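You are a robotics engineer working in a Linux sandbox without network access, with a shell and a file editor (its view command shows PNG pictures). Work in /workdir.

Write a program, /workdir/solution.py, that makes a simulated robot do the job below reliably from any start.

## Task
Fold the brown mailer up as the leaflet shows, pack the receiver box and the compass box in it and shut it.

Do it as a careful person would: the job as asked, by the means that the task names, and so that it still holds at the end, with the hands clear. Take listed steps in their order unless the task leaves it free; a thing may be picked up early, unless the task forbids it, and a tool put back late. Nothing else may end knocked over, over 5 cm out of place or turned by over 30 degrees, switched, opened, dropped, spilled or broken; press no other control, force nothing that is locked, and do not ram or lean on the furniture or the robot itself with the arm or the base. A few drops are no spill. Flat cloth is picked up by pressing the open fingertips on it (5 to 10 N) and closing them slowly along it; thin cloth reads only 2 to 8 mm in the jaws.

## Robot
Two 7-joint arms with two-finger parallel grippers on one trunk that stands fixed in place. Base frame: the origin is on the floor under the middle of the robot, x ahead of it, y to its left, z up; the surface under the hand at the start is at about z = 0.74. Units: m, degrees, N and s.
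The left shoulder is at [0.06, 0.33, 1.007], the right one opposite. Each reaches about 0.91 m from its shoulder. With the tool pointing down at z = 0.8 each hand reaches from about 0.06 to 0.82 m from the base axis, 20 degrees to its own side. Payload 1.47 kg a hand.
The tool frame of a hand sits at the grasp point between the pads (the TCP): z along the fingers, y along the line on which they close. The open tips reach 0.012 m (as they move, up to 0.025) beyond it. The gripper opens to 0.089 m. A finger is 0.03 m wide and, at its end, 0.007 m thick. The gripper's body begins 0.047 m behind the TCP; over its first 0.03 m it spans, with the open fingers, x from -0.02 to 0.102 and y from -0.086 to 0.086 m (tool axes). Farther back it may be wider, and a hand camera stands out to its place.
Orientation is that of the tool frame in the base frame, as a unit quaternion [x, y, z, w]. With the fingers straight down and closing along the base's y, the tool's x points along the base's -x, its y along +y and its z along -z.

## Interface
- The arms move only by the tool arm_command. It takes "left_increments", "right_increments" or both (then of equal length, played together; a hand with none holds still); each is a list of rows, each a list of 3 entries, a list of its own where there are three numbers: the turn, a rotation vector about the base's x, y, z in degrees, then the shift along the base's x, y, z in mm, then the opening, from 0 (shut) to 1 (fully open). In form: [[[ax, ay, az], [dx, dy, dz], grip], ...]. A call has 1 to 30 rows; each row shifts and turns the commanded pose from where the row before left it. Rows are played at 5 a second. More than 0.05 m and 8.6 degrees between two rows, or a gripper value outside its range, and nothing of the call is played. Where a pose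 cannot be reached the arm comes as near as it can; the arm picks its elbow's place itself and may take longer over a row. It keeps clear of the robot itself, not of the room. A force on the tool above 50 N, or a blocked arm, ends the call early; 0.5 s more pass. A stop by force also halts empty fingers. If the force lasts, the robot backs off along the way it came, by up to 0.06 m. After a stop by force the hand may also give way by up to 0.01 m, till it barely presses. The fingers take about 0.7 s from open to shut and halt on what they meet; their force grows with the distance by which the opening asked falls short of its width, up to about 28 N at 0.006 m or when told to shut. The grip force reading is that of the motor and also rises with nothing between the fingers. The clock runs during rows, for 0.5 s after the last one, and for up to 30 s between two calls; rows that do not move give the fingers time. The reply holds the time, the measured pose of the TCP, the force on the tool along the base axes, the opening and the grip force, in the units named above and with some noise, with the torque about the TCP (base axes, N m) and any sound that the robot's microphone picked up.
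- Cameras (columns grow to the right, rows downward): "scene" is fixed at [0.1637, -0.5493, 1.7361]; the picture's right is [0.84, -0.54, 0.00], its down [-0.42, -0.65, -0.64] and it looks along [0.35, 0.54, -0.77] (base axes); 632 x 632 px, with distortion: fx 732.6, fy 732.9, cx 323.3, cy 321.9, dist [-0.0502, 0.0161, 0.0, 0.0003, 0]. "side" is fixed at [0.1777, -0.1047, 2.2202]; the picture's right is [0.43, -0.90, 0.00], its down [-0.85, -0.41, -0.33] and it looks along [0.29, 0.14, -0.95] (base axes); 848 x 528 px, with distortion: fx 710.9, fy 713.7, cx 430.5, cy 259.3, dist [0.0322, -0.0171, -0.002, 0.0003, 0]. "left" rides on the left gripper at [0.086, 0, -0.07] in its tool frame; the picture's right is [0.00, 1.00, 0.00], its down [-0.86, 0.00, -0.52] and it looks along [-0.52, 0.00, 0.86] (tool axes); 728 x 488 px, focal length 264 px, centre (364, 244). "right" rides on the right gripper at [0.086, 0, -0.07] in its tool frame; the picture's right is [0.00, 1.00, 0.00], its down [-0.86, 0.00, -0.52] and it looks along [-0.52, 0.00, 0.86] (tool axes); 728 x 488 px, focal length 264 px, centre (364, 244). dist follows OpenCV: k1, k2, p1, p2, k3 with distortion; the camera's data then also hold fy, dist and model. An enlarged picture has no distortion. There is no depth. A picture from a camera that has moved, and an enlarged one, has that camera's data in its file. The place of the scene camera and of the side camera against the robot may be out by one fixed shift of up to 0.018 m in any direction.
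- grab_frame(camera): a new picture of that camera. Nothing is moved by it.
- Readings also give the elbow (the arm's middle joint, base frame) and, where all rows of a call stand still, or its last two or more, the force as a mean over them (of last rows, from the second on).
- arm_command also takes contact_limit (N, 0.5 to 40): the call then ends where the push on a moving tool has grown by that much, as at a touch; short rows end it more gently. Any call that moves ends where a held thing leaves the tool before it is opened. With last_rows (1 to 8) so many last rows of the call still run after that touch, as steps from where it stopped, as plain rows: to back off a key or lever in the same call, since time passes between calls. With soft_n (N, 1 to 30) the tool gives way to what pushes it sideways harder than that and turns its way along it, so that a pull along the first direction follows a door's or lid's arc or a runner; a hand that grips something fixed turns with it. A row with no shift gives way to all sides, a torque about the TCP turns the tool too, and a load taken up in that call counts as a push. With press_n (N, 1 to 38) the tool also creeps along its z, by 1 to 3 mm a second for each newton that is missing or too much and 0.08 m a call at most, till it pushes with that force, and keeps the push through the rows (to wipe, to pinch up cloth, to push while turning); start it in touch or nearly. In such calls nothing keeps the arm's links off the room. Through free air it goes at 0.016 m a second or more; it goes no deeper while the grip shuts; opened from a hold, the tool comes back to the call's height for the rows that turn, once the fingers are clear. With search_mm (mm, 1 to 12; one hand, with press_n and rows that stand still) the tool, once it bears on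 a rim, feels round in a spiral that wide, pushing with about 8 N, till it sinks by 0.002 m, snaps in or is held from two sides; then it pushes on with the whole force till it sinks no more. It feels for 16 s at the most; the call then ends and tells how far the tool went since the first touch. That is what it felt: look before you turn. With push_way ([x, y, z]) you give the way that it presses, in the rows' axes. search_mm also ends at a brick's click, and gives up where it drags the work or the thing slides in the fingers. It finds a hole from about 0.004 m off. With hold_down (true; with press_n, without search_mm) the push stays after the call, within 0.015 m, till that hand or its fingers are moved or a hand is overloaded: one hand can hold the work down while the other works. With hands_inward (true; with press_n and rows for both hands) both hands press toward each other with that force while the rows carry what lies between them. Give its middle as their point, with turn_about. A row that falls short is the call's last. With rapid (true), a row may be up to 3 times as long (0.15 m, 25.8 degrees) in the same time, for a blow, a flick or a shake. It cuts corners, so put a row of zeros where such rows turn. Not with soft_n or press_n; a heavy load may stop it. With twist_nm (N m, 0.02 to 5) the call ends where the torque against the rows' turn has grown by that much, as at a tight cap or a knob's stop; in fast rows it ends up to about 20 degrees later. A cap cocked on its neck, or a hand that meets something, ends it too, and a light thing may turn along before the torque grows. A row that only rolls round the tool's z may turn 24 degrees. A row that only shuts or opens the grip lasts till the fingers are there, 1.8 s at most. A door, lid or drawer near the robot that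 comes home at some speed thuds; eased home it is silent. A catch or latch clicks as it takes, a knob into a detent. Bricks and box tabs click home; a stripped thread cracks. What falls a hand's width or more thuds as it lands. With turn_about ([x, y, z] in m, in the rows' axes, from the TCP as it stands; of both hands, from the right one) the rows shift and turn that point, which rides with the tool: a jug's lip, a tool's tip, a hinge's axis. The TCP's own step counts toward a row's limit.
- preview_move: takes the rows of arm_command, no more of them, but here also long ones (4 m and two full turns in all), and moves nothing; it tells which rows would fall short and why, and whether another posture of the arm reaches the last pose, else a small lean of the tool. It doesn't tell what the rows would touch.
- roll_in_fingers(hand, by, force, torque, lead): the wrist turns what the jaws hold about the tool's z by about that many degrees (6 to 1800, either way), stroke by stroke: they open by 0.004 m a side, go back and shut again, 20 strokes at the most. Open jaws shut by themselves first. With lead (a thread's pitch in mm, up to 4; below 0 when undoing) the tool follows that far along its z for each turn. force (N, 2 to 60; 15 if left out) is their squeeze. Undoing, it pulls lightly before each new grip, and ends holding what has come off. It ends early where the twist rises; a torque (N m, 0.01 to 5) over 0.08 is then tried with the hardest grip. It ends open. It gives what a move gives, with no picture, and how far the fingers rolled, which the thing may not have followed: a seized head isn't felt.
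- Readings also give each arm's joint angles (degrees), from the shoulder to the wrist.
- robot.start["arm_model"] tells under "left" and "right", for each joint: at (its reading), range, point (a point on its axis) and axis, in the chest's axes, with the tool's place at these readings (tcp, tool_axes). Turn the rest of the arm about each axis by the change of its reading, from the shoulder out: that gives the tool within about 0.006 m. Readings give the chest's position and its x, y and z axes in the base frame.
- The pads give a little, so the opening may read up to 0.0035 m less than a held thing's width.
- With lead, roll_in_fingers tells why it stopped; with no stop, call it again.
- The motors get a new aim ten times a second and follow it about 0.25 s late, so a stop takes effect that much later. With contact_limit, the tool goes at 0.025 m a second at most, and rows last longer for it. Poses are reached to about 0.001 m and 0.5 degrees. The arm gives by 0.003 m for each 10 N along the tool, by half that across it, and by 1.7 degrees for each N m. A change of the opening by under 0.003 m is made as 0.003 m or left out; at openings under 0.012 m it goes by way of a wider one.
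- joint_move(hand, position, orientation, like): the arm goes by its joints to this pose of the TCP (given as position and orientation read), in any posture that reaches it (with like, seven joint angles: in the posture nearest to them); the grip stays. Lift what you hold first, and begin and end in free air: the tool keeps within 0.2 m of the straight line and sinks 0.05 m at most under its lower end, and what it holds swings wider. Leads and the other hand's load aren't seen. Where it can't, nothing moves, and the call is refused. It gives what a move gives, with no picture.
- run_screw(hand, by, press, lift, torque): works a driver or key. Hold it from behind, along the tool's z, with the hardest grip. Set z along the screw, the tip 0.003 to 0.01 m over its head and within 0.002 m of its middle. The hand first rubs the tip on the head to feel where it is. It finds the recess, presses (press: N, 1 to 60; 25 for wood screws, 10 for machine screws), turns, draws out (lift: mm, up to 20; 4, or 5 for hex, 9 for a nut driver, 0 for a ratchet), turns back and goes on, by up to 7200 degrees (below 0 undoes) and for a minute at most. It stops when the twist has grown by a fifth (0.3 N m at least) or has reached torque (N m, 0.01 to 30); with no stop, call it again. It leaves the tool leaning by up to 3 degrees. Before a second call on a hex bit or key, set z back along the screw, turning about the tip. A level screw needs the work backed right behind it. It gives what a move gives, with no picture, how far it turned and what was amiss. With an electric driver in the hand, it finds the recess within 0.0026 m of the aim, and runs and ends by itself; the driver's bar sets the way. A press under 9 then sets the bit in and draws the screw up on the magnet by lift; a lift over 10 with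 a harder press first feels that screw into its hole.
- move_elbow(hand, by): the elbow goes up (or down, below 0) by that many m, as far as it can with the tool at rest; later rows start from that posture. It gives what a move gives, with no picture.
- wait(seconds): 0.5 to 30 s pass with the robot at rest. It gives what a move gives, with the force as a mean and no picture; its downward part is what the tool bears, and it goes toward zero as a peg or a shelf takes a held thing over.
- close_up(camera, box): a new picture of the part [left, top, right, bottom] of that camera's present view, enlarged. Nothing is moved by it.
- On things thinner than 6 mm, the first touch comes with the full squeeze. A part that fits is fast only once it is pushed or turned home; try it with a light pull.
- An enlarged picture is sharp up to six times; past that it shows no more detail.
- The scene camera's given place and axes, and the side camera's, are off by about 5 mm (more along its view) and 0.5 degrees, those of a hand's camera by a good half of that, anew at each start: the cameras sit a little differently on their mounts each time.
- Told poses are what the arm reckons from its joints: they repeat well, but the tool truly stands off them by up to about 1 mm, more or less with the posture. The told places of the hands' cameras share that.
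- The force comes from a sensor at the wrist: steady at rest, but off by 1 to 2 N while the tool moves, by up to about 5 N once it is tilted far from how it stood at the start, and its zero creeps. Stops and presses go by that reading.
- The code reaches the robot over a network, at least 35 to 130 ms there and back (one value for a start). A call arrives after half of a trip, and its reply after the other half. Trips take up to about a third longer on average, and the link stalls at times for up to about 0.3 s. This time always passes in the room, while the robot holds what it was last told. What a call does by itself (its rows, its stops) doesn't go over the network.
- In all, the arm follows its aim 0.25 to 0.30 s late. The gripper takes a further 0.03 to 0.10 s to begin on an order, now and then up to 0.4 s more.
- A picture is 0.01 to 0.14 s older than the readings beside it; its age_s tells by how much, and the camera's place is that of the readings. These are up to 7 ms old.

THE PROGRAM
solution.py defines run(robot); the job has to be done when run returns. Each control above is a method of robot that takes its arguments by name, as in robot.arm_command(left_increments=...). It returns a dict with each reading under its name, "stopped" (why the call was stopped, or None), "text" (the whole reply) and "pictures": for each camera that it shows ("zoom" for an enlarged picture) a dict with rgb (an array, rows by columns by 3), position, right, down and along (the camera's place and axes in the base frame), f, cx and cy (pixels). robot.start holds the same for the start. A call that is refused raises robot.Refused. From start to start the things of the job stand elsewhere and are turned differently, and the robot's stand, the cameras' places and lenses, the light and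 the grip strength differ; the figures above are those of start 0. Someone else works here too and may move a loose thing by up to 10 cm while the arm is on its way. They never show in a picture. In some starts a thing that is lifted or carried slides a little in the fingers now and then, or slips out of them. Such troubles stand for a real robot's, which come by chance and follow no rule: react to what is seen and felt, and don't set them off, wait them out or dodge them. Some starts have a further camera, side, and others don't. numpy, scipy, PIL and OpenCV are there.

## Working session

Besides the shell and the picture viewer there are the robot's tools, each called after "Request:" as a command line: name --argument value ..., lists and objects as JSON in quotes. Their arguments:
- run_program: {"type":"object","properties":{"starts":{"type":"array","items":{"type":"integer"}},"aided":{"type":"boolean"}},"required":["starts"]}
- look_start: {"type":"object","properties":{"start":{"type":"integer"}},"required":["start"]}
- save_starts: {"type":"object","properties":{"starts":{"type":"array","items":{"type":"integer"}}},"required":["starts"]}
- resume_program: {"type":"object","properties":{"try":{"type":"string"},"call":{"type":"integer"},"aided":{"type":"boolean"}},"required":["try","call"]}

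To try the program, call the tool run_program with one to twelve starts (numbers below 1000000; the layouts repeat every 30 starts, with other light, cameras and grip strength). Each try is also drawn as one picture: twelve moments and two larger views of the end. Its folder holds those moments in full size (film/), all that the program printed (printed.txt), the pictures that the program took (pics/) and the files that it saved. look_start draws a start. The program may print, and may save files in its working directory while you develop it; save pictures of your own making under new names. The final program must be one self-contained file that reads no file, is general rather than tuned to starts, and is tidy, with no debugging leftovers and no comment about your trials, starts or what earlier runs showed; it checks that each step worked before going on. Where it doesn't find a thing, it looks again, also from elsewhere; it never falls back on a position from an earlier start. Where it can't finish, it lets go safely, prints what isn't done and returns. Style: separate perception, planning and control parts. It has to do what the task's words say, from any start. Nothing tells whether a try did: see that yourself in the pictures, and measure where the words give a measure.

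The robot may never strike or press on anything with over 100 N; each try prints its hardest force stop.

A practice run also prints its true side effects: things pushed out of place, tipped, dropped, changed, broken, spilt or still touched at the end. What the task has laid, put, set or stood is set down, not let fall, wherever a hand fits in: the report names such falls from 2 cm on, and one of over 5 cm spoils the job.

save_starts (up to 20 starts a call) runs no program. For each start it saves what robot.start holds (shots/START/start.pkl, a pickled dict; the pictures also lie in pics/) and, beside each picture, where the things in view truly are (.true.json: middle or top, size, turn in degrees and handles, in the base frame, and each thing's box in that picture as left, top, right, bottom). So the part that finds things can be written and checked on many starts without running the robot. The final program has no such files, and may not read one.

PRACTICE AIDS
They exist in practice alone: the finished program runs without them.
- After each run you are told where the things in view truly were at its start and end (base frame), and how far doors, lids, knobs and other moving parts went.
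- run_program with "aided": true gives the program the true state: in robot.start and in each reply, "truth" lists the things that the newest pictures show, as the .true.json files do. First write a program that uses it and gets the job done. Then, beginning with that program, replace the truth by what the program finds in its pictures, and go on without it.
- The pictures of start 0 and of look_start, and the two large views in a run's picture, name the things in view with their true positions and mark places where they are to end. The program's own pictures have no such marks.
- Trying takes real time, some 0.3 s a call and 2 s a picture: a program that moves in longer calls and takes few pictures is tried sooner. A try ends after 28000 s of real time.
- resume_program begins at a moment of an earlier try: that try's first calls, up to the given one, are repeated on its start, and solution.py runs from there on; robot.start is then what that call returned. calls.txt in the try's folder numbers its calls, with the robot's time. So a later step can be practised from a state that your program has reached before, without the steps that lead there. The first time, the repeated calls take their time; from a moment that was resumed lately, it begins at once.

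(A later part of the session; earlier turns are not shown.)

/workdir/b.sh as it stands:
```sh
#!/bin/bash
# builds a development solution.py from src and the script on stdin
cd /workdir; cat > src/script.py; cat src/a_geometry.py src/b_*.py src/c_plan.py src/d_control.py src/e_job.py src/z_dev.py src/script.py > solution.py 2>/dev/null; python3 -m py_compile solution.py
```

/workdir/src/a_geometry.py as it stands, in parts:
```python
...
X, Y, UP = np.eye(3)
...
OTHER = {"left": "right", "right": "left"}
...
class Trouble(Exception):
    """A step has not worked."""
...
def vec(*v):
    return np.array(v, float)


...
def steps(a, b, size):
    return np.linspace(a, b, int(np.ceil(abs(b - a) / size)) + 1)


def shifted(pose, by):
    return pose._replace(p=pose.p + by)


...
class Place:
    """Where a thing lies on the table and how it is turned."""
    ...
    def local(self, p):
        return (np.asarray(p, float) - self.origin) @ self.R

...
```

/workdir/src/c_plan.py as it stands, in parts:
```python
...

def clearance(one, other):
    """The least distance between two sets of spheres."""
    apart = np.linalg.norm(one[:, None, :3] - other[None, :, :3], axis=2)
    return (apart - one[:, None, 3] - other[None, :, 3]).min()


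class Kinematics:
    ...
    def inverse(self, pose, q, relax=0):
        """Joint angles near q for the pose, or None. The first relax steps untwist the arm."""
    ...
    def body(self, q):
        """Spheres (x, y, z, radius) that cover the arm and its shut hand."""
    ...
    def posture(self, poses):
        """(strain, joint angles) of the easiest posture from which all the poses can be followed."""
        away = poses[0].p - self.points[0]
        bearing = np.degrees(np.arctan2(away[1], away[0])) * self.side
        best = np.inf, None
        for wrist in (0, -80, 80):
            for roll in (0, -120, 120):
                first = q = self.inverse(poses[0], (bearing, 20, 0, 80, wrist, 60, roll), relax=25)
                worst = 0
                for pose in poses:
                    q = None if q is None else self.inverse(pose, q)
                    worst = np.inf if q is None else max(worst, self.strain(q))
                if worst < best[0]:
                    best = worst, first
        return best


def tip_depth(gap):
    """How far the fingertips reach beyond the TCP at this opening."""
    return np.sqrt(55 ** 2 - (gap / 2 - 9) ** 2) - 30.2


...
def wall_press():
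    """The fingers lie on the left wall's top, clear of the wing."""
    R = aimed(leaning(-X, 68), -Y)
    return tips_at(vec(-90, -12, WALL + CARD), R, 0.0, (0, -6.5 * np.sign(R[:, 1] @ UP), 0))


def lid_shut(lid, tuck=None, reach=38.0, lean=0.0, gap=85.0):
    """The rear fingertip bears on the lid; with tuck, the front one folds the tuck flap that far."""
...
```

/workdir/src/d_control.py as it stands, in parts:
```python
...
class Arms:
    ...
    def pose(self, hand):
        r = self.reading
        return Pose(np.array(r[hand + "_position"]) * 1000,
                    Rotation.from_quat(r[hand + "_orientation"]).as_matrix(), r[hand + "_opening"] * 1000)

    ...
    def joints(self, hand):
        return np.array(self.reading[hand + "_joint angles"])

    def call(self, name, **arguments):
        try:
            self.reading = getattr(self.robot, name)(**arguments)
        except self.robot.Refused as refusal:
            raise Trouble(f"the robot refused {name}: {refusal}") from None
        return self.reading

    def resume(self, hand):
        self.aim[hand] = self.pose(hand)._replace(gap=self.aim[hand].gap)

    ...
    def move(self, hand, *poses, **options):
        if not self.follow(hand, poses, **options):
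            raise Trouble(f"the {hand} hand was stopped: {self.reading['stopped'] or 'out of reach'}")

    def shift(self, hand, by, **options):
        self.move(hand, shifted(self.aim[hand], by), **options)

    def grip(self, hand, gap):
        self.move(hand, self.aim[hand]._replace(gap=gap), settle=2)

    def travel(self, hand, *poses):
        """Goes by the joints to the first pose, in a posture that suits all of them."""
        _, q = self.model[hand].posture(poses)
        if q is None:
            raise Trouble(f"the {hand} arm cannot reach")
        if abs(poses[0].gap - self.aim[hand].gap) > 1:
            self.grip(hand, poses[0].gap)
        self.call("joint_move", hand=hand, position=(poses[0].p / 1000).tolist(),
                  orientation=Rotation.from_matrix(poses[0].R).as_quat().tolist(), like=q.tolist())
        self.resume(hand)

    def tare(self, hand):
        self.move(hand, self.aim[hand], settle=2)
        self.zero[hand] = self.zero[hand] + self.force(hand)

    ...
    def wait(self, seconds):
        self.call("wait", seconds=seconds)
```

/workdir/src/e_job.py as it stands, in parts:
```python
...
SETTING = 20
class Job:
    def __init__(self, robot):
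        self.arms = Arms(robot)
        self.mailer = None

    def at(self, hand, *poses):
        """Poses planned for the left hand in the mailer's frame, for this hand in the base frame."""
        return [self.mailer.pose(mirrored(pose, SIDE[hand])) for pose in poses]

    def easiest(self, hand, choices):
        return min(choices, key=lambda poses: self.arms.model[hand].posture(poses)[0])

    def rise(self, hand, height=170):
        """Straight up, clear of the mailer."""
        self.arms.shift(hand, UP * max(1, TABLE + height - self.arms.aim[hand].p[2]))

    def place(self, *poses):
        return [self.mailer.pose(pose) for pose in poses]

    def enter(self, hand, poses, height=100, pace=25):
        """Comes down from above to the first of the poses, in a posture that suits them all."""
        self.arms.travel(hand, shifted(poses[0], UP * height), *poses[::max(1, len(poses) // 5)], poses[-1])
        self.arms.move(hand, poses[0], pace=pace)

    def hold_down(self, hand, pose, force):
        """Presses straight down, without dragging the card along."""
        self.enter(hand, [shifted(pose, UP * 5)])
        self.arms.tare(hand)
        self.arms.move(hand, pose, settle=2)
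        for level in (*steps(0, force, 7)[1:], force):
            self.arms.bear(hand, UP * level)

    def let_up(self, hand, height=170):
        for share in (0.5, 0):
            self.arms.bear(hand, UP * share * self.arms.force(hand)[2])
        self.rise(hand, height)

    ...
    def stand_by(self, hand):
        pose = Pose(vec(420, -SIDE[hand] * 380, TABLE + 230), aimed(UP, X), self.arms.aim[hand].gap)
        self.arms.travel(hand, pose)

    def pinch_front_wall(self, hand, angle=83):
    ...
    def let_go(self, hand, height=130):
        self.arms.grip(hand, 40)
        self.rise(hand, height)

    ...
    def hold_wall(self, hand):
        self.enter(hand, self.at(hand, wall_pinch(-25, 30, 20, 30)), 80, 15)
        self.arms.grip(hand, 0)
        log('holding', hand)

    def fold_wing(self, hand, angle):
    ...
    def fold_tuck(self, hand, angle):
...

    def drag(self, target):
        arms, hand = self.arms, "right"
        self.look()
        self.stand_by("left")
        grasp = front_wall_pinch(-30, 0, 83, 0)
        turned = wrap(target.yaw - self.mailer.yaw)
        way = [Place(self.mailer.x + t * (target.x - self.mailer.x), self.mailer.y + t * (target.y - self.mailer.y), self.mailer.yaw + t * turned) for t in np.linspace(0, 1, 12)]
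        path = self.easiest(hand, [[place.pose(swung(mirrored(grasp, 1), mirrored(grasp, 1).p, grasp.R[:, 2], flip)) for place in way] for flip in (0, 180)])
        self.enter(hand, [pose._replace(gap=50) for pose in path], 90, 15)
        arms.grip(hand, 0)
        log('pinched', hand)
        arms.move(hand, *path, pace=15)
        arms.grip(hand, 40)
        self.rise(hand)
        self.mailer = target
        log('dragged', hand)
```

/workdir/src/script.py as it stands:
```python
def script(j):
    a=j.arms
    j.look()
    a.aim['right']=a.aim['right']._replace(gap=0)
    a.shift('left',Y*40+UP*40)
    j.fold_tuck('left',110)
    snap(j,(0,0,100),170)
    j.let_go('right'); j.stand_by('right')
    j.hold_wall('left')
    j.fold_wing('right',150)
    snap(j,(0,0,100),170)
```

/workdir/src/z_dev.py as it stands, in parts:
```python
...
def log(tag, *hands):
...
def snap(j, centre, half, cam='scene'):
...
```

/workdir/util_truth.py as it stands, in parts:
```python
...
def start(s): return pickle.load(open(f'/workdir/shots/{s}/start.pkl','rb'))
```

Request:
resume_program --try "runs/047_start5" --call 246 --aided true

```text
start 5: the program ran to its end; ended at 758 s after 27 calls; force stops 0; side effects: dx mailer left dust is still touched; picture: runs/048_start5/film.png
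truly, at the start (base frame, m): brown mailer middle [0.442, 0.07, 0.741], turned -89.0 degrees; receiver box middle [0.543, 0.367, 0.748], turned -84.0 degrees; brown mailer inside top [0.446, 0.07, 0.743], turned -89.0 degrees; compass box middle [0.54, -0.197, 0.748], turned -132.0 degrees; brown mailer right inner wall middle [0.444, -0.118, 0.741], turned to 0.0 degrees (shut 90.0, open 0.0); brown mailer right wall top middle [0.444, -0.086, 0.741], turned to 0.0 degrees (shut 90.0, open 0.0); brown mailer right outer wall middle [0.443, -0.053, 0.741], turned to -0.0 degrees (shut 90.0, open 0.0); brown mailer right front ear middle [0.359, -0.046, 0.741], turned to -0.0 degrees (shut 90.0, open 0.0); brown mailer right back ear middle [0.528, -0.044, 0.741], turned to 0.0 degrees (shut 90.0, open 0.0); brown mailer left inner wall middle [0.44, 0.258, 0.741], turned to 0.0 degrees (shut 90.0, open 0.0); brown mailer left wall top middle [0.44, 0.226, 0.741], turned to 0.0 degrees (shut 90.0, open 0.0); brown mailer left front ear middle [0.356, 0.184, 0.741], turned to -0.0 degrees (shut 90.0, open 0.0); brown mailer left outer wall middle [0.441, 0.193, 0.741], turned to -0.0 degrees (shut 90.0, open 0.0); brown mailer right lid wing middle [0.614, -0.032, 0.741], turned to 0.0 degrees (shut 90.0, open 0.0); brown mailer left back ear middle [0.525, 0.186, 0.741], turned to 0.0 degrees (shut 90.0, open 0.0); brown mailer front wall middle [0.356, 0.069, 0.741], turned to 0.0 degrees (shut 90.0, open 0.0)
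truly, at the end (base frame, m): brown mailer middle [0.452, -0.016, 0.741], turned -96.0 degrees; receiver box middle [0.455, 0.017, 0.751], turned 177.0 degrees; compass box middle [0.451, -0.048, 0.751], turned -5.0 degrees; brown mailer left wall top middle [0.461, 0.074, 0.801], turned to 89.0 degrees (shut 90.0, open 0.0); brown mailer left outer wall middle [0.461, 0.077, 0.771], turned to 89.5 degrees (shut 90.0, open 0.0); brown mailer left inner wall middle [0.46, 0.07, 0.772], turned to 90.3 degrees (shut 90.0, open 0.0); brown mailer left back ear middle [0.492, 0.07, 0.77], turned to 89.5 degrees (shut 90.0, open 0.0); brown mailer left front ear middle [0.43, 0.077, 0.77], turned to 89.5 degrees (shut 90.0, open 0.0); brown mailer right lid wing middle [0.488, -0.124, 0.856], turned to 2.6 degrees (shut 90.0, open 0.0); brown mailer left lid wing middle [0.486, 0.06, 0.852], turned to 97.9 degrees (shut 90.0, open 0.0); brown mailer right wall top middle [0.443, -0.106, 0.801], turned to 87.0 degrees (shut 90.0, open 0.0); brown mailer back wall middle [0.508, -0.022, 0.771], turned to 90.2 degrees (shut 90.0, open 0.0); brown mailer lid middle [0.5, -0.021, 0.855], turned to 8.3 degrees (shut 90.0, open 0.0); brown mailer front wall middle [0.396, -0.011, 0.771], turned to 90.3 degrees (shut 90.0, open 0.0); brown mailer right outer wall middle [0.442, -0.109, 0.771], turned to 89.5 degrees (shut 90.0, open 0.0); brown mailer tuck flap middle [0.47, -0.018, 0.923], turned to 48.1 degrees (shut 90.0, open 0.0)
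truly, parts that move: brown mailer right inner wall turns from 90 (shut) to 0 (open) degrees: 0 at the start, 0 to 92.8 on the way, 92.3 at the end; brown mailer right wall top turns from 90 (shut) to 0 (open) degrees: 0 at the start, 0 to 87.9 on the way, 87 at the end; brown mailer right outer wall turns from 90 (shut) to 0 (open) degrees: -0 at the start, -0 to 90.3 on the way, 89.5 at the end; brown mailer right front ear turns from 90 (shut) to 0 (open) degrees: -0 at the start, -0 to -0 on the way, -0 at the end; brown mailer right back ear turns from 90 (shut) to 0 (open) degrees: 0 at the start, 0 to 89.5 on the way, 89.5 at the end; brown mailer left inner wall turns from 90 (shut) to 0 (open) degrees: 0 at the start, 0 to 90.3 on the way, 90.3 at the end; brown mailer left wall top turns from 90 (shut) to 0 (open) degrees: 0 at the start, 0 to 89.5 on the way, 89 at the end; brown mailer left front ear turns from 90 (shut) to 0 (open) degrees: -0 at the start, -0 to 89.5 on the way, 89.5 at the end
3. ] -4 tilt 1
[8 t702] tuck set |l e[ 3.8 -7.4 -1.7] F[ -0.8 -10.9   2. ] g4.7/0 G25 |r e[1.8 6.7 2.9] F[-2.4 11.2  0.3] g10.9/0 G28 | BW=84 FW=90 LIW=90 LLW=85 LOW=90 LWT=89 lid=22 RIW=93 RLW=-12 ROW=90 RWT=88 TF=89 | off [ 4.2 12.9  3. ] -4 tilt 1
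   MOVED [9 arm_command] receiver box [0.525, 0.052, 0.752] [0.513, 0.057, 0.751] -180.0 [538.9  94.2 921.1] [477.8 -67.8 794.3]
   MOVED [9 arm_command] compass box [0.522, -0.013, 0.753] [0.513, -0.008, 0.752] 0.0 [538.9  94.2 921.1] [477.8 -67.8 794.3]
[11 t708] rest | BW=89 FW=90 LIW=90 LLW=70 LOW=90 LWT=89 lid=7 RIW=93 RLW=-12 ROW=90 RWT=88 TF=52 | off [0. 0. 2.] 0 tilt 0
   MOVED [17 joint_move] receiver box [0.509, 0.057, 0.751] [0.471, -0.014, 0.751] -162.0 [474.5 111.4 873. ] [ 420.8 -380.   970.5]
   MOVED [17 joint_move] compass box [0.511, -0.008, 0.751] [0.486, -0.078, 0.751] 15.0 [474.5 111.4 873. ] [ 420.8 -380.   970.5]
[19 t721] holding |l e[ 0.1 -0.2 -0.5] F[-0.7 -0.2 -0.1] g0.0/0 G23 | BW=90 FW=90 LIW=90 LLW=86 LOW=90 LWT=89 lid=10 RBE=90 RIW=92 RLW=-12? ROW=90 RWT=87 TF=52 | off [ 68.4 -32.2   1. ] 14 tilt 0
   MOVED [23 arm_command] receiver box [0.471, -0.014, 0.751] [0.444, 0.028, 0.751] -173.0 [474.  112.2 791.6] [531.5 -87.9 860.3]
   MOVED [23 arm_command] compass box [0.486, -0.078, 0.751] [0.448, -0.038, 0.752] 4.0 [474.  112.2 791.6] [531.5 -87.9 860.3]
   MOVED [24 arm_command] receiver box [0.444, 0.028, 0.751] [0.454, 0.021, 0.751] 179.0 [473.9 111.5 792. ] [532.6 -52.4 861.4]
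   MOVED [24 arm_command] compass box [0.448, -0.038, 0.752] [0.452, -0.044, 0.751] -2.0 [473.9 111.5 792. ] [532.6 -52.4 861.4]
[24 t738] wing in |r e[ 0.1  0.4 -0.8] F[-0.1  0.   0.3] g0.0/0 G23 |l e[-0.1 -0.3 -0.6] F[-1.2 -0.3  0.2] g0.0/0 G23 | BW=90 FW=90? LIW=90 LLW=106 LOW=90 LWT=89 lid=8 RBE=90 RIW=92 RLW=2 ROW=90 RWT=87 TF=48 | off [ 33.  -58.6   1. ] -5 tilt 0
[25 t753] wing set |r e[ 0.3  0.4 -0.7] F[-0.2 -0.3  0.1] g0.0/0 G22 |l e[-0.1 -0.3 -0.6] F[-1.  -0.3  0. ] g0.0/0 G22 | BW=90 FW=90? LIW=90 LLW=106 LOW=90 LWT=89 lid=8 RBE=90 RIW=92 RLW=2 ROW=90 RWT=87 TF=48 | off [ 33.  -58.6   1. ] -5 tilt 0
   MOVED [26 arm_command] receiver box [0.454, 0.021, 0.751] [0.455, 0.017, 0.751] 177.0 [473.9 111.4 792. ] [ 549.9 -157.6  860.7]
   MOVED [26 arm_command] compass box [0.452, -0.044, 0.751] [0.451, -0.048, 0.751] -5.0 [473.9 111.4 792. ] [ 549.9 -157.6  860.7]
[26 t758] rest | BW=90 FW=90 LIW=90 LLW=98 LOW=90 LWT=89 lid=8 RBE=90 RIW=92 RLW=3 ROW=90 RWT=87 TF=48 | off [ 37.  -57.7   1. ] -7 tilt 0
```

```bash
cd /workdir && head -12 runs/048_start5/printed.txt; cat runs/048_start5/calls.txt | tail -28 | head -14
```

```text
[6 t682] tuck pinched |l e[ 0.2 -0.2  0.2] F[-3.1  0.9 -0.4] g3.1/0 G25 |r e[ 0.   0.  -0.1] F[-0.2 -0.7  0.5] g9.6/0 G28 | BW=90 FW=90 LIW=90 LLW=86 LOW=90 LWT=90 RIW=93 RLW=-12 ROW=90 RWT=88 | off [0. 0. 1.] 0 tilt 0
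   MOVED [7 arm_command] receiver box [0.509, 0.057, 0.751] [0.524, 0.052, 0.752] 178.0 [530.7  90.5 899.1] [483.8 -70.6 795.7]
   MOVED [7 arm_command] compass box [0.51, -0.008, 0.751] [0.522, -0.013, 0.753] -3.0 [530.7  90.5 899.1] [483.8 -70.6 795.7]
[7 t687] tuck in |l e[ 3.9 -8.2 -1.7] F[ -1.3 -12.7   2.7] g4.4/0 G25 |r e[2.1 6.9 2.8] F[-1.9 11.7  0.3] g10.4/0 G28 | BW=84 FW=90 LIW=90 LLW=86 LOW=90 LWT=90 lid=22 RIW=93 RLW=-12 ROW=90 RWT=88 TF=89 | off [ 4.2 12.9  3. ] -4 tilt 1
[8 t702] tuck set |l e[ 3.8 -7.4 -1.7] F[ -0.8 -10.9   2. ] g4.7/0 G25 |r e[1.8 6.7 2.9] F[-2.4 11.2  0.3] g10.9/0 G28 | BW=84 FW=90 LIW=90 LLW=85 LOW=90 LWT=89 lid=22 RIW=93 RLW=-12 ROW=90 RWT=88 TF=89 | off [ 4.2 12.9  3. ] -4 tilt 1
   MOVED [9 arm_command] receiver box [0.525, 0.052, 0.752] [0.513, 0.057, 0.751] -180.0 [538.9  94.2 921.1] [477.8 -67.8 794.3]
   MOVED [9 arm_command] compass box [0.522, -0.013, 0.753] [0.513, -0.008, 0.752] 0.0 [538.9  94.2 921.1] [477.8 -67.8 794.3]
[11 t708] rest | BW=89 FW=90 LIW=90 LLW=70 LOW=90 LWT=89 lid=7 RIW=93 RLW=-12 ROW=90 RWT=88 TF=52 | off [0. 0. 2.] 0 tilt 0
   MOVED [17 joint_move] receiver box [0.509, 0.057, 0.751] [0.471, -0.014, 0.751] -162.0 [474.5 111.4 873. ] [ 420.8 -380.   970.5]
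   MOVED [17 joint_move] compass box [0.511, -0.008, 0.751] [0.486, -0.078, 0.751] 15.0 [474.5 111.4 873. ] [ 420.8 -380.   970.5]
[19 t721] holding |l e[ 0.1 -0.2 -0.5] F[-0.7 -0.2 -0.1] g0.0/0 G23 | BW=90 FW=90 LIW=90 LLW=86 LOW=90 LWT=89 lid=10 RBE=90 RIW=92 RLW=-12? ROW=90 RWT=87 TF=52 | off [ 68.4 -32.2   1. ] 14 tilt 0
   MOVED [23 arm_command] receiver box [0.471, -0.014, 0.751] [0.444, 0.028, 0.751] -173.0 [474.  112.2 791.6] [531.5 -87.9 860.3]
246 671.2 s arm_command
247 672.5 s arm_command
248 674.5 s arm_command
249 677.1 s joint_move
250 678.0 s arm_command
251 679.9 s arm_command
252 681.8 s arm_command
253 686.6 s arm_command
254 702.2 s wait
255 704.7 s arm_command
256 706.2 s arm_command
257 707.7 s arm_command
258 707.8 s grab_frame
259 708.0 s close_up
```

View /workdir/runs/048_start5/film.png

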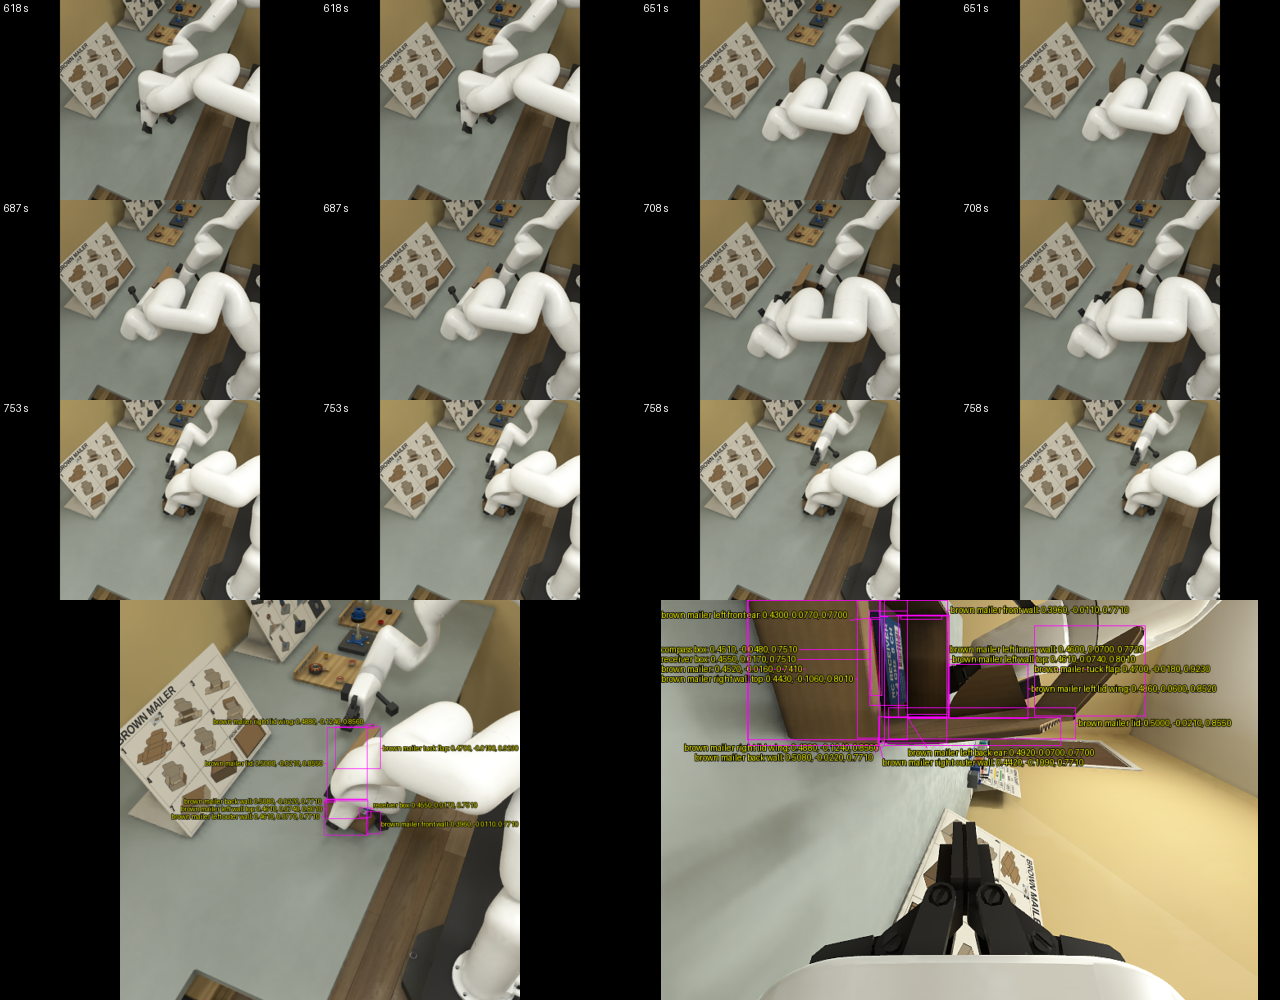

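```bash
cd /workdir && python3 - <<'EOF'
s=open('src/c_plan.py').read()
s=s.replace('''def clearance(one, other):
    """The least distance between two sets of spheres."""
    apart = np.linalg.norm(one[:, None, :3] - other[None, :, :3], axis=2)
    return (apart - one[:, None, 3] - other[None, :, 3]).min()
''','''Block = namedtuple("Block", "place low high")


def clearance(spheres, block):
    """The least distance between a set of spheres and a block."""
    centres = block.place.local(spheres[:, :3])
    return (np.linalg.norm(centres - np.clip(centres, block.low, block.high), axis=1) - spheres[:, 3]).min()
''')
s=s.replace('''def tip_depth(gap):''','''    def detour(self, here, q_here, there, q_there, blocks):
        """How far both ends of a move by the joints have to draw back to keep it clear of the blocks,
        and the joint angles at its end."""
        best = -np.inf, np.zeros(3), q_there
        for distance in (0, 70, 140, 210, 280):
            away = (UP * 0.8 - Y * self.side * 0.6) * distance
            q0, q1 = self.inverse(shifted(here, away), q_here), self.inverse(shifted(there, away), q_there)
            if q0 is None or q1 is None:
                break
            swept = np.vstack([self.body(q) for q in np.linspace(q0, q1, 20)])
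            room = min(clearance(swept, block) for block in blocks)
            if room > best[0]:
                best = room, away, q1
            if room > 25:
                break
        return best[1:]


def tip_depth(gap):''').replace('''        return best


    def detour''','''        return best

    def detour''')
open('src/c_plan.py','w').write(s)
s=open('src/d_control.py').read()
old=s[s.index("    def travel("):s.index("    def tare(")]
new='''    def travel(self, hand, poses, blocks):
        """Goes by the joints, round the blocks, to the first pose, in a posture that suits all of them."""
        model, goal = self.model[hand], poses[0]
        _, q = model.posture(poses)
        if q is None:
            raise Trouble(f"the {hand} arm cannot reach")
        away, q = model.detour(self.pose(hand), self.joints(hand), goal, q, blocks)
        if away.any():
            self.shift(hand, away, pace=45)
        if abs(goal.gap - self.aim[hand].gap) > 1:
            self.grip(hand, goal.gap)
        self.call("joint_move", hand=hand, position=((goal.p + away) / 1000).tolist(),
                  orientation=Rotation.from_matrix(goal.R).as_quat().tolist(), like=q.tolist())
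        self.resume(hand)
        if away.any():
            self.move(hand, goal, pace=45)

'''
s=s.replace(old,new)
open('src/d_control.py','w').write(s)
s=open('src/e_job.py').read()
s=s.replace('''        self.arms.travel(hand, shifted(poses[0], UP * height), *poses[::max(1, len(poses) // 5)], poses[-1])
''','''        self.arms.travel(hand, [shifted(poses[0], UP * height), *poses[::max(1, len(poses) // 5)], poses[-1]], self.blocks())
''')
s=s.replace("        self.arms.travel(hand, pose)\n","        self.arms.travel(hand, [pose], self.blocks())\n")
s=s.replace('''    def easiest(''','''    def blocks(self):
        table = Block(Place(0, 0, 0), vec(300, -2000, -50), vec(2000, 2000, 0))
        return [table, Block(self.mailer, vec(-140, -70, 0), vec(140, 75, self.height))]

    def easiest(''')
s=s.replace("        self.mailer = None\n","        self.mailer, self.height = None, 225\n")
open('src/e_job.py','w').write(s)
EOF
./b.sh <<'EOF'
def script(j):
    a=j.arms
    j.look()
    j.rise('right',200); j.rise('left',200)
    j.hold_wall('right')
    j.fold_tuck('left',110)
    j.fold_wing('left',150)
    j.let_go('right')
    j.stand_by('right')
    j.hold_wall('left')
    j.fold_wing('right',150)
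    snap(j,(0,0,100),170,'right')
    snap(j,(0,0,100),170)
EOF
```

```text
(no output)
```

Request:
resume_program --try "runs/046_start5" --call 233 --aided true

```text
start 5: the program ran to its end; ended at 775 s after 50 calls; force stops 0; side effects: dx mailer left side is still touched; dx mailer left inner is still touched; picture: runs/049_start5/film.png
truly, at the start (base frame, m): brown mailer middle [0.442, 0.07, 0.741], turned -89.0 degrees; receiver box middle [0.543, 0.367, 0.748], turned -84.0 degrees; brown mailer inside top [0.446, 0.07, 0.743], turned -89.0 degrees; compass box middle [0.54, -0.197, 0.748], turned -132.0 degrees; brown mailer right inner wall middle [0.444, -0.118, 0.741], turned to 0.0 degrees (shut 90.0, open 0.0); brown mailer right wall top middle [0.444, -0.086, 0.741], turned to 0.0 degrees (shut 90.0, open 0.0); brown mailer right outer wall middle [0.443, -0.053, 0.741], turned to -0.0 degrees (shut 90.0, open 0.0); brown mailer right front ear middle [0.359, -0.046, 0.741], turned to -0.0 degrees (shut 90.0, open 0.0); brown mailer right back ear middle [0.528, -0.044, 0.741], turned to 0.0 degrees (shut 90.0, open 0.0); brown mailer left inner wall middle [0.44, 0.258, 0.741], turned to 0.0 degrees (shut 90.0, open 0.0); brown mailer left wall top middle [0.44, 0.226, 0.741], turned to 0.0 degrees (shut 90.0, open 0.0); brown mailer left front ear middle [0.356, 0.184, 0.741], turned to -0.0 degrees (shut 90.0, open 0.0); brown mailer left outer wall middle [0.441, 0.193, 0.741], turned to -0.0 degrees (shut 90.0, open 0.0); brown mailer right lid wing middle [0.614, -0.032, 0.741], turned to 0.0 degrees (shut 90.0, open 0.0); brown mailer left back ear middle [0.525, 0.186, 0.741], turned to 0.0 degrees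 (shut 90.0, open 0.0); brown mailer front wall middle [0.356, 0.069, 0.741], turned to 0.0 degrees (shut 90.0, open 0.0)
truly, at the end (base frame, m): brown mailer middle [0.51, 0.022, 0.742], turned -89.0 degrees; receiver box middle [0.51, 0.056, 0.751], turned -178.0 degrees; brown mailer inside top [0.514, 0.022, 0.743], turned -89.0 degrees; compass box middle [0.512, -0.008, 0.752], turned 1.0 degrees; brown mailer left front ear middle [0.477, 0.111, 0.77], turned to 89.5 degrees (shut 90.0, open 0.0); brown mailer left wall top middle [0.508, 0.112, 0.801], turned to 89.5 degrees (shut 90.0, open 0.0); brown mailer left inner wall middle [0.508, 0.109, 0.772], turned to 91.0 degrees (shut 90.0, open 0.0); brown mailer left outer wall middle [0.508, 0.115, 0.771], turned to 89.8 degrees (shut 90.0, open 0.0); brown mailer left back ear middle [0.54, 0.113, 0.77], turned to 89.5 degrees (shut 90.0, open 0.0); brown mailer front wall middle [0.454, 0.021, 0.771], turned to 90.3 degrees (shut 90.0, open 0.0); brown mailer left lid wing middle [0.545, 0.106, 0.857], turned to 85.5 degrees (shut 90.0, open 0.0); brown mailer right lid wing middle [0.549, -0.061, 0.857], turned to 84.6 degrees (shut 90.0, open 0.0); brown mailer right wall top middle [0.512, -0.068, 0.801], turned to 87.1 degrees (shut 90.0, open 0.0); brown mailer right back ear middle [0.544, -0.068, 0.77], turned to 89.5 degrees (shut 90.0, open 0.0); brown mailer back wall middle [0.567, 0.023, 0.771], turned to 89.8 degrees (shut 90.0, open 0.0); brown mailer right outer wall middle [0.512, -0.072, 0.771], turned to 89.5 degrees (shut 90.0, open 0.0)
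truly, parts that move: brown mailer right inner wall turns from 90 (shut) to 0 (open) degrees: 0 at the start, 0 to 92.5 on the way, 92.2 at the end; brown mailer right wall top turns from 90 (shut) to 0 (open) degrees: 0 at the start, 0 to 88 on the way, 87.1 at the end; brown mailer right outer wall turns from 90 (shut) to 0 (open) degrees: -0 at the start, -0 to 90.3 on the way, 89.5 at the end; brown mailer right front ear turns from 90 (shut) to 0 (open) degrees: -0 at the start, -0 to -0 on the way, -0 at the end; brown mailer right back ear turns from 90 (shut) to 0 (open) degrees: 0 at the start, 0 to 89.5 on the way, 89.5 at the end; brown mailer left inner wall turns from 90 (shut) to 0 (open) degrees: 0 at the start, 0 to 91 on the way, 91 at the end; brown mailer left wall top turns from 90 (shut) to 0 (open) degrees: 0 at the start, 0 to 89.6 on the way, 89.5 at the end; brown mailer left front ear turns from 90 (shut) to 0 (open) degrees: -0 at the start, -0 to 89.5 on the way, 89.5 at the end
[8 t634] holding |r e[ 0.1 -0.3  0.3] F[-0.2 -0.3 -0.1] g9.6/0 G28 | BW=89 FW=91 LIW=90 LLW=10 LOW=90 LWT=90 RIW=92 RLW=-12 ROW=90 RWT=88 | off [0. 0. 2.] 0 tilt 0
[13 t645] tuck pinched |l e[ 0.3 -0.4 -0.6] F[-3.1  1.2 -0.6] g3.1/0 G25 |r e[ 0.1 -0.3  0.3] F[-0.2 -0.6 -0.1] g9.6/0 G28 | BW=90 FW=91 LIW=90 LLW=10 LOW=90 LWT=90 RIW=92 RLW=-12 ROW=90 RWT=88 | off [0. 0. 2.] 0 tilt 0
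[14 t650] tuck in |l e[ 0.2 -1.1  0.3] F[-2.  -1.5  3.2] g3.1/0 G25 |r e[-0.1 -0.2  0.3] F[-1.6  1.1 -0.1] g9.6/0 G28 | BW=89 FW=91 LIW=90 LLW=-23 LOW=90 LWT=90 lid=2 RIW=92 RLW=-12 ROW=90 RWT=88 TF=108 | off [0. 1. 2.] 0 tilt 0
[15 t666] tuck set |l e[ 0.2 -0.6  0.3] F[-1.8 -0.4  2.6] g3.1/0 G25 |r e[-0.1 -0.1  0.4] F[-1.7  0.9 -0.1] g9.6/0 G29 | BW=89 FW=90 LIW=90 LLW=-23 LOW=90 LWT=90 lid=2 RIW=92 RLW=-12 ROW=90 RWT=88 TF=108 | off [0. 1. 2.] 0 tilt 0
[18 t672] rest | BW=90 FW=90 LIW=90 LLW=-9 LOW=90 LWT=90 RIW=92 RLW=-12 ROW=90 RWT=88 TF=64 | off [0. 0. 2.] 0 tilt 0
[25 t690] wing in |l e[-0.5 -0.3 -0.3] F[-3.9  0.1 -0.7] g0.0/0 G22 |r e[ 0.5 -0.1  0.3] F[ 1.4  0.7 -0.4] g9.6/0 G28 | BW=90 FW=90 LIW=90 LLW=144 LOW=90 LWT=90 RIW=92 RLW=-12 ROW=90 RWT=88 TF=64 | off [0. 1. 3.] -1 tilt 1
[26 t706] wing set |l e[-0.7 -0.1 -0.3] F[-3.6 -0.  -0.9] g0.0/0 G23 |r e[ 0.5 -0.3  0.3] F[ 0.9  0.1 -0.4] g9.6/0 G28 | BW=90 FW=90 LIW=90 LLW=144 LOW=90 LWT=89 lid=-2 RIW=92 RLW=-12 ROW=90 RWT=88 TF=64 | off [0. 1. 2.] 0 tilt 1
[27 t710] rest | BW=90 FW=90 LIW=90 LLW=86 LOW=90 LWT=89 RIW=92 RLW=-12 ROW=90 RWT=88 TF=64 | off [0. 0. 2.] 0 tilt 0
[38 t736] holding |l e[ 0.1 -0.2 -0.6] F[-0.8 -0.7  0.1] g9.6/0 G28 | BW=90 FW=90 LIW=91 LLW=86 LOW=90 LWT=90 RIW=92 RLW=-12 ROW=90 RWT=87 TF=64 | off [0. 1. 2.] 0 tilt 0
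[45 t755] wing in |r e[ 0.9 -0.3 -0. ] F[ 1.1 -0.9 -0.1] g0.0/0 G23 |l e[-0.2 -0.  -0.7] F[-1.9  0.3  0. ] g9.6/0 G28 | BW=90 FW=90 LIW=91 LLW=86 LOW=90 LWT=90 lid=-2 RIW=92 RLW=143 ROW=90 RWT=87 TF=64 | off [0. 2. 2.] 0 tilt 1
[46 t771] wing set |r e[ 1.1 -0.2 -0. ] F[ 0.8 -0.9 -0.2] g0.0/0 G23 |l e[-0.3 -0.1 -0.7] F[-1.7 -0.1  0. ] g9.6/0 G28 | BW=90 FW=90 LIW=91 LLW=86 LOW=90 LWT=90 lid=-2 RIW=92 RLW=142 ROW=90 RWT=87 TF=64 | off [0. 1. 2.] 0 tilt 0
[47 t775] rest | BW=90 FW=90 LIW=91 LLW=86 LOW=90 LWT=90 RIW=92 RLW=85 ROW=90 RWT=87 TF=64 | off [0. 1. 2.] 0 tilt 0
```

```bash
cd /workdir && tail -5 runs/049_start5/calls.txt; python3 - <<'EOF'
s=open('src/e_job.py').read()
s=s.replace('''    def drag(self, target):''','''    def shut(self, hand):
        arms, holder = self.arms, OTHER[hand]
        self.hold_down(holder, *self.at(holder, wall_press()), 12)
        log('held', holder)
        push = [shifted(lid_shut(0, reach=25), Y * 15), *(lid_shut(a, reach=np.interp(a, (0, 40), (25, 38))) for a in steps(0, 55, 5))]
        fold = [lid_shut(55, a) for a in steps(50, 113, 6)]
        lead = [lid_shut(a, 113) for a in steps(55, 68, 3)]
        press = [lid_shut(a, lean=-5) for a in steps(70, 93, 3)]
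        self.enter(hand, self.at(hand, *push, *fold, *lead, *press), 70)
        for name, path in (('push', push[:4]), ('push', push[4:]), ('fold', fold), ('lead', lead), ('open', press[:1]), ('press', press[:5]), ('press', press[5:])):
            arms.move(hand, *self.at(hand, *path), pace=5, settle=1)
            log(name, hand, holder)
        arms.wait(SETTING)
        log('set', hand, holder)
        self.rise(hand, 150)
        log('up', hand, holder)
        self.let_up(holder)
        arms.wait(10)
        log('end')

    def drag(self, target):''')
open('src/e_job.py','w').write(s)
EOF
./b.sh <<'EOF'
def script(j):
    a=j.arms
    j.look()
    a.aim['left']=a.aim['left']._replace(gap=0)
    j.let_go('left')
    j.shut('right')
    snap(j,(0,0,100),170,'right')
    snap(j,(0,0,100),170,'left')
    snap(j,(0,0,50),140)
EOF
```

```text
279 770.6 s wait
280 774.7 s arm_command
281 774.8 s grab_frame
282 775.0 s grab_frame
283 775.1 s close_up
```

Request:
resume_program --try "runs/049_start5" --call 280 --aided true

```text
start 5: the program ran to its end; ended at 867 s after 34 calls; force stops 0; side effects: none; picture: runs/050_start5/film.png
truly, at the start (base frame, m): brown mailer middle [0.442, 0.07, 0.741], turned -89.0 degrees; receiver box middle [0.543, 0.367, 0.748], turned -84.0 degrees; brown mailer inside top [0.446, 0.07, 0.743], turned -89.0 degrees; compass box middle [0.54, -0.197, 0.748], turned -132.0 degrees; brown mailer right inner wall middle [0.444, -0.118, 0.741], turned to 0.0 degrees (shut 90.0, open 0.0); brown mailer right wall top middle [0.444, -0.086, 0.741], turned to 0.0 degrees (shut 90.0, open 0.0); brown mailer right outer wall middle [0.443, -0.053, 0.741], turned to -0.0 degrees (shut 90.0, open 0.0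); brown mailer right front ear middle [0.359, -0.046, 0.741], turned to -0.0 degrees (shut 90.0, open 0.0); brown mailer right back ear middle [0.528, -0.044, 0.741], turned to 0.0 degrees (shut 90.0, open 0.0); brown mailer left inner wall middle [0.44, 0.258, 0.741], turned to 0.0 degrees (shut 90.0, open 0.0); brown mailer left wall top middle [0.44, 0.226, 0.741], turned to 0.0 degrees (shut 90.0, open 0.0); brown mailer left front ear middle [0.356, 0.184, 0.741], turned to -0.0 degrees (shut 90.0, open 0.0); brown mailer left outer wall middle [0.441, 0.193, 0.741], turned to -0.0 degrees (shut 90.0, open 0.0); brown mailer right lid wing middle [0.614, -0.032, 0.741], turned to 0.0 degrees (shut 90.0, open 0.0); brown mailer left back ear middle [0.525, 0.186, 0.741], turned to 0.0 degrees (shut 90.0, open 0.0); brown mailer front wall middle [0.356, 0.069, 0.741], turned to 0.0 degrees (shut 90.0, open 0.0)
truly, at the end (base frame, m): brown mailer middle [0.51, 0.022, 0.741], turned -89.0 degrees; receiver box middle [0.511, 0.056, 0.751], turned -178.0 degrees; compass box middle [0.512, -0.009, 0.751], turned 1.0 degrees; brown mailer lid middle [0.511, 0.022, 0.798], turned to 91.2 degrees (shut 90.0, open 0.0); brown mailer left wall top middle [0.509, 0.112, 0.801], turned to 88.3 degrees (shut 90.0, open 0.0); brown mailer front wall middle [0.453, 0.021, 0.771], turned to 89.2 degrees (shut 90.0, open 0.0); brown mailer tuck flap middle [0.456, 0.021, 0.77], turned to 88.3 degrees (shut 90.0, open 0.0); brown mailer right wall top middle [0.512, -0.068, 0.801], turned to 87.1 degrees (shut 90.0, open 0.0); brown mailer left lid wing middle [0.509, 0.104, 0.777], turned to 89.0 degrees (shut 90.0, open 0.0); brown mailer left outer wall middle [0.509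, 0.115, 0.771], turned to 89.5 degrees (shut 90.0, open 0.0); brown mailer left inner wall middle [0.509, 0.108, 0.772], turned to 91.0 degrees (shut 90.0, open 0.0); brown mailer left front ear middle [0.477, 0.111, 0.77], turned to 89.5 degrees (shut 90.0, open 0.0); brown mailer right lid wing middle [0.512, -0.061, 0.777], turned to 89.0 degrees (shut 90.0, open 0.0); brown mailer right front ear middle [0.48, -0.069, 0.77], turned to 89.5 degrees (shut 90.0, open 0.0); brown mailer right inner wall middle [0.512, -0.065, 0.772], turned to 92.2 degrees (shut 90.0, open 0.0); brown mailer right outer wall middle [0.512, -0.072, 0.771], turned to 89.5 degrees (shut 90.0, open 0.0)
truly, parts that move: brown mailer right inner wall turns from 90 (shut) to 0 (open) degrees: 0 at the start, 0 to 92.5 on the way, 92.2 at the end; brown mailer right wall top turns from 90 (shut) to 0 (open) degrees: 0 at the start, 0 to 88 on the way, 87.1 at the end; brown mailer right outer wall turns from 90 (shut) to 0 (open) degrees: -0 at the start, -0 to 90.3 on the way, 89.5 at the end; brown mailer right front ear turns from 90 (shut) to 0 (open) degrees: -0 at the start, -0 to 89.5 on the way, 89.5 at the end; brown mailer right back ear turns from 90 (shut) to 0 (open) degrees: 0 at the start, 0 to 0 on the way, 0 at the end; brown mailer left inner wall turns from 90 (shut) to 0 (open) degrees: 0 at the start, 0 to 91.1 on the way, 91 at the end; brown mailer left wall top turns from 90 (shut) to 0 (open) degrees: 0 at the start, 0 to 89.6 on the way, 88.3 at the end; brown mailer left front ear turns from 90 (shut) to 0 (open) degrees: -0 at the start, -0 to 89.5 on the way, 89.5 at the end
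[12 t798] held |l e[0.6 1.5 5.1] F[-0.5 -1.8 12.8] g0.0/0 G20 | BW=90 FW=90 LIW=91 LLW=86 LOW=90 LWT=88 RIW=92 RLW=85 ROW=90 RWT=87 TF=64 | off [0. 0. 1.] 0 tilt 0
[18 t813] push |r e[0.1 0.7 0.5] F[0.2 1.5 0.4] g85.3/85 G1 |l e[0.6 1.7 5.2] F[-0.7 -1.3 11.7] g0.0/0 G20 | BW=91 FW=90 LIW=91 LLW=85 LOW=90 LWT=88 lid=7 RIW=92 RLW=85 ROW=90 RWT=87 TF=64 | off [0. 0. 1.] 0 tilt 0
[19 t818] push |r e[-0.3 -0.   1.1] F[0.3 1.2 2.6] g85.5/85 G2 |l e[0.6 1.7 5.2] F[-0.7 -1.2 11.5] g0.0/0 G19 | BW=91 FW=90 LIW=91 LLW=88 LOW=90 LWT=88 lid=52 RIW=92 RLW=88 ROW=90 RWT=87 TF=64 | off [0. 0. 1.] 0 tilt 0
[20 t821] fold |r e[-0.3 -1.   1.3] F[-0.7 -3.1  1.8] g44.7/44 G0 |l e[0.5 1.8 5.2] F[-0.6 -1.1 11.5] g0.0/0 G20 | BW=91 FW=90 LIW=91 LLW=88 LOW=90 LWT=88 lid=54 RIW=92 RLW=88 ROW=90 RWT=87 TF=110 | off [0. 0. 1.] 0 tilt 0
[21 t823] lead |r e[ 0.3 -1.2  0.6] F[-0.2 -3.6  1.2] g44.7/44 G1 |l e[0.6 1.9 5.2] F[-0.6 -0.6 11.5] g0.0/0 G20 | BW=91 FW=89 LIW=91 LLW=88 LOW=90 LWT=88 lid=67 RIW=92 RLW=88 ROW=90 RWT=87 TF=110 | off [0. 1. 1.] 0 tilt 0
[22 t826] open |r e[-0.8  0.   1.1] F[0.2 2.4 2. ] g86.1/85 G3 |l e[0.6 1.9 5.2] F[-0.6 -0.9 11.5] g0.0/0 G20 | BW=91 FW=89 LIW=91 LLW=88 LOW=90 LWT=88 lid=66 RIW=92 RLW=88 ROW=90 RWT=87 TF=103 | off [0. 0. 1.] 0 tilt 0
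[23 t828] press |r e[-0.9 -0.   0.5] F[-0.4  1.2  2.2] g86.1/85 G2 |l e[0.6 1.9 5.2] F[-0.4 -0.8 11.4] g0.0/0 G20 | BW=91 FW=89 LIW=91 LLW=89 LOW=90 LWT=88 lid=79 RIW=92 RLW=89 ROW=90 RWT=87 TF=98 | off [0. 0. 1.] 0 tilt 0
[24 t830] press |r e[-0.8 -0.2  0.8] F[0.3 0.1 2.5] g86.1/85 G1 |l e[0.6 1.9 5.2] F[-0.4 -0.8 11.4] g0.0/0 G19 | BW=91 FW=89 LIW=91 LLW=89 LOW=90 LWT=88 lid=91 RIW=92 RLW=89 ROW=90 RWT=87 TF=88 | off [0. 0. 1.] 0 tilt 0
[25 t850] set |r e[-0.9 -0.2  0.8] F[ 0.1 -0.2  2.4] g85.5/85 G1 |l e[0.5 2.  5.2] F[-0.5 -0.5 11.2] g0.0/0 G20 | BW=91 FW=89 LIW=91 LLW=89 LOW=90 LWT=88 lid=91 RIW=92 RLW=89 ROW=90 RWT=87 TF=88 | off [0. 1. 1.] 0 tilt 0
[26 t851] up |r e[ 0.4 -0.2  0. ] F[-0.2 -0.1 -0.6] g85.5/85 G0 |l e[0.6 2.  5.1] F[-0.6 -0.5 11.5] g0.0/0 G20 | BW=91 FW=89 LIW=91 LLW=89 LOW=90 LWT=88 lid=91 RIW=92 RLW=89 ROW=90 RWT=87 TF=88 | off [0. 1. 1.] 0 tilt 0
[30 t866] end | BW=91 FW=89 LIW=91 LLW=89 LOW=90 LWT=88 lid=91 RIW=92 RLW=89 ROW=90 RWT=87 TF=88 | off [0. 0. 1.] 0 tilt 0
```

View /workdir/runs/050_start5/sheet.png

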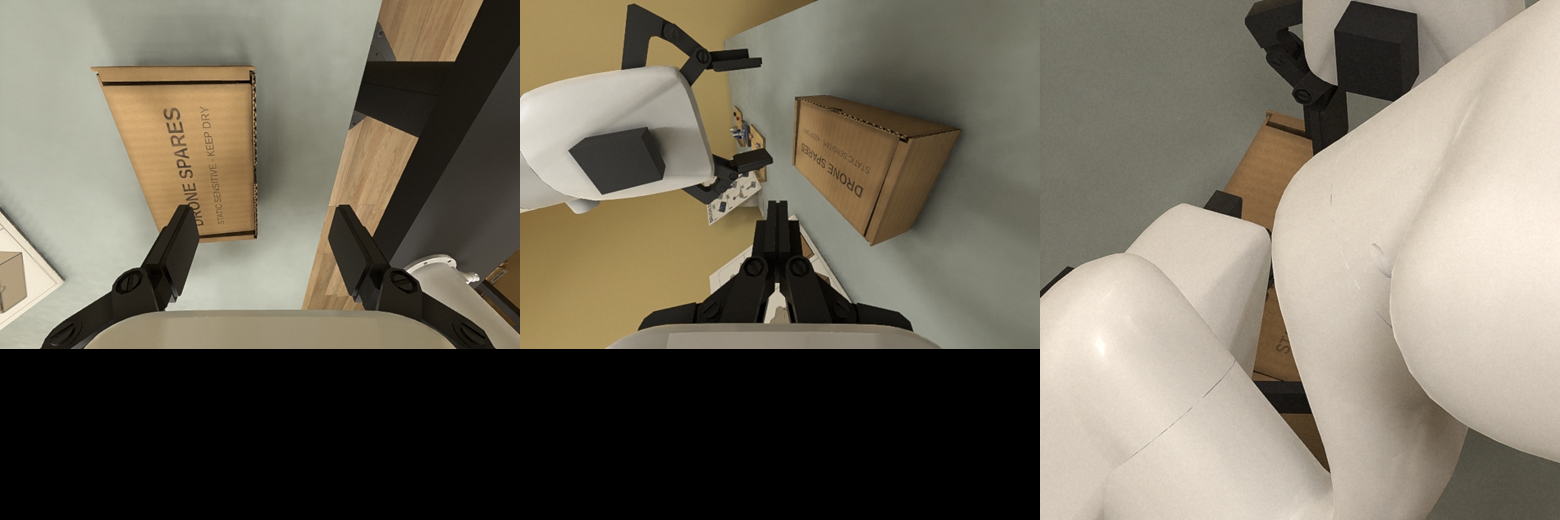

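```bash
cd /workdir && cp -r src src_bak1 && cat dev/topv.py util_truth.py && python3 -c "
from util_truth import start
s=start(0); print(s.keys()); print({k:(v if k!='rgb' else v.shape) for k,v in s['pictures']['scene'].items()}); print({k:(v if k!='rgb' else v.shape) for k,v in s['pictures']['left'].items()})"
```

```text
import sys; sys.path.insert(0,'/workdir')
from util_truth import *
import numpy as np,cv2
def proj(c,P):
    d=P-c['position']; z=d@c['along']; x=d@c['right']/z; y=d@c['down']/z
    if 'dist' in c:
        k1,k2,p1,p2,k3=c['dist']; r=x*x+y*y; f=1+k1*r+k2*r*r+k3*r**3
        x,y=x*f+2*p1*x*y+p2*(r+2*x*x),y*f+p1*(r+2*y*y)+2*p2*x*y
    return c['cx']+c['f']*x,c['cy']+c.get('fy',c['f'])*y
def top(c,res=0.0035):
    xs=np.arange(1.05,0.2,-res); ys=np.arange(0.65,-0.65,-res); X,Y=np.meshgrid(xs,ys,indexing='ij')
    u,v=proj(c,np.dstack([X,Y,X*0+0.741])); im=cv2.remap(c['rgb'],u.astype('f4'),v.astype('f4'),cv2.INTER_LINEAR)
    for x in (0.3,0.5,0.7,0.9): cv2.line(im,(0,int((1.05-x)/res)),(12,int((1.05-x)/res)),(255,0,0),1)
    cv2.line(im,(int(.65/res),len(xs)-12),(int(.65/res),len(xs)),(255,0,0),1)
    return im
if __name__=='__main__':
    ims=[]
    for s in range(30):
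        im=top(start(s)['pictures']['side']); cv2.putText(im,str(s),(15,20),0,0.7,(255,0,0),2); ims.append(im)
    cv2.imwrite('pics/tops.png',np.vstack([np.hstack(ims[i:i+5]) for i in range(0,30,5)])[...,::-1])
import json,glob,pickle
def truth(s):
    T={}
    for f in glob.glob(f'/workdir/shots/{s}/pics/*.true.json'):
        for t in json.load(open(f))['things']: T[t['name']]=t
    return T
def start(s): return pickle.load(open(f'/workdir/shots/{s}/start.pkl','rb'))
dict_keys(['stopped', 'text', 'time', 'left_position', 'left_orientation', 'left_force', 'left_moment', 'left_opening', 'left_grasp_force', 'left_joint angles', 'left_elbow', 'right_position', 'right_orientation', 'right_force', 'right_moment', 'right_opening', 'right_grasp_force', 'right_joint angles', 'right_elbow', 'chest position', 'chest axes', 'pictures', 'arm_model'])
{'position': array([ 0.1637, -0.5493,  1.7361]), 'right': array([ 0.8392, -0.5438,  0.    ]), 'down': array([-0.4182, -0.6454, -0.6391]), 'along': array([ 0.3476,  0.5364, -0.7691]), 'f': 732.6, 'cx': 323.3, 'cy': 321.9, 'fy': 732.9, 'dist': array([-0.0502,  0.0161,  0.    ,  0.0003,  0.    ]), 'model': 'radial', 'age_s': 0.086, 'rgb': (632, 632, 3)}
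{'position': array([0.4768, 0.2318, 1.045 ]), 'right': array([7.0e-04, 1.0e+00, 1.6e-03]), 'down': array([ 0.8556, -0.0015,  0.5177]), 'along': array([ 0.5177,  0.001 , -0.8556]), 'f': 264.1, 'cx': 364.0, 'cy': 244.0, 'age_s': 0.075, 'rgb': (488, 728, 3)}
```

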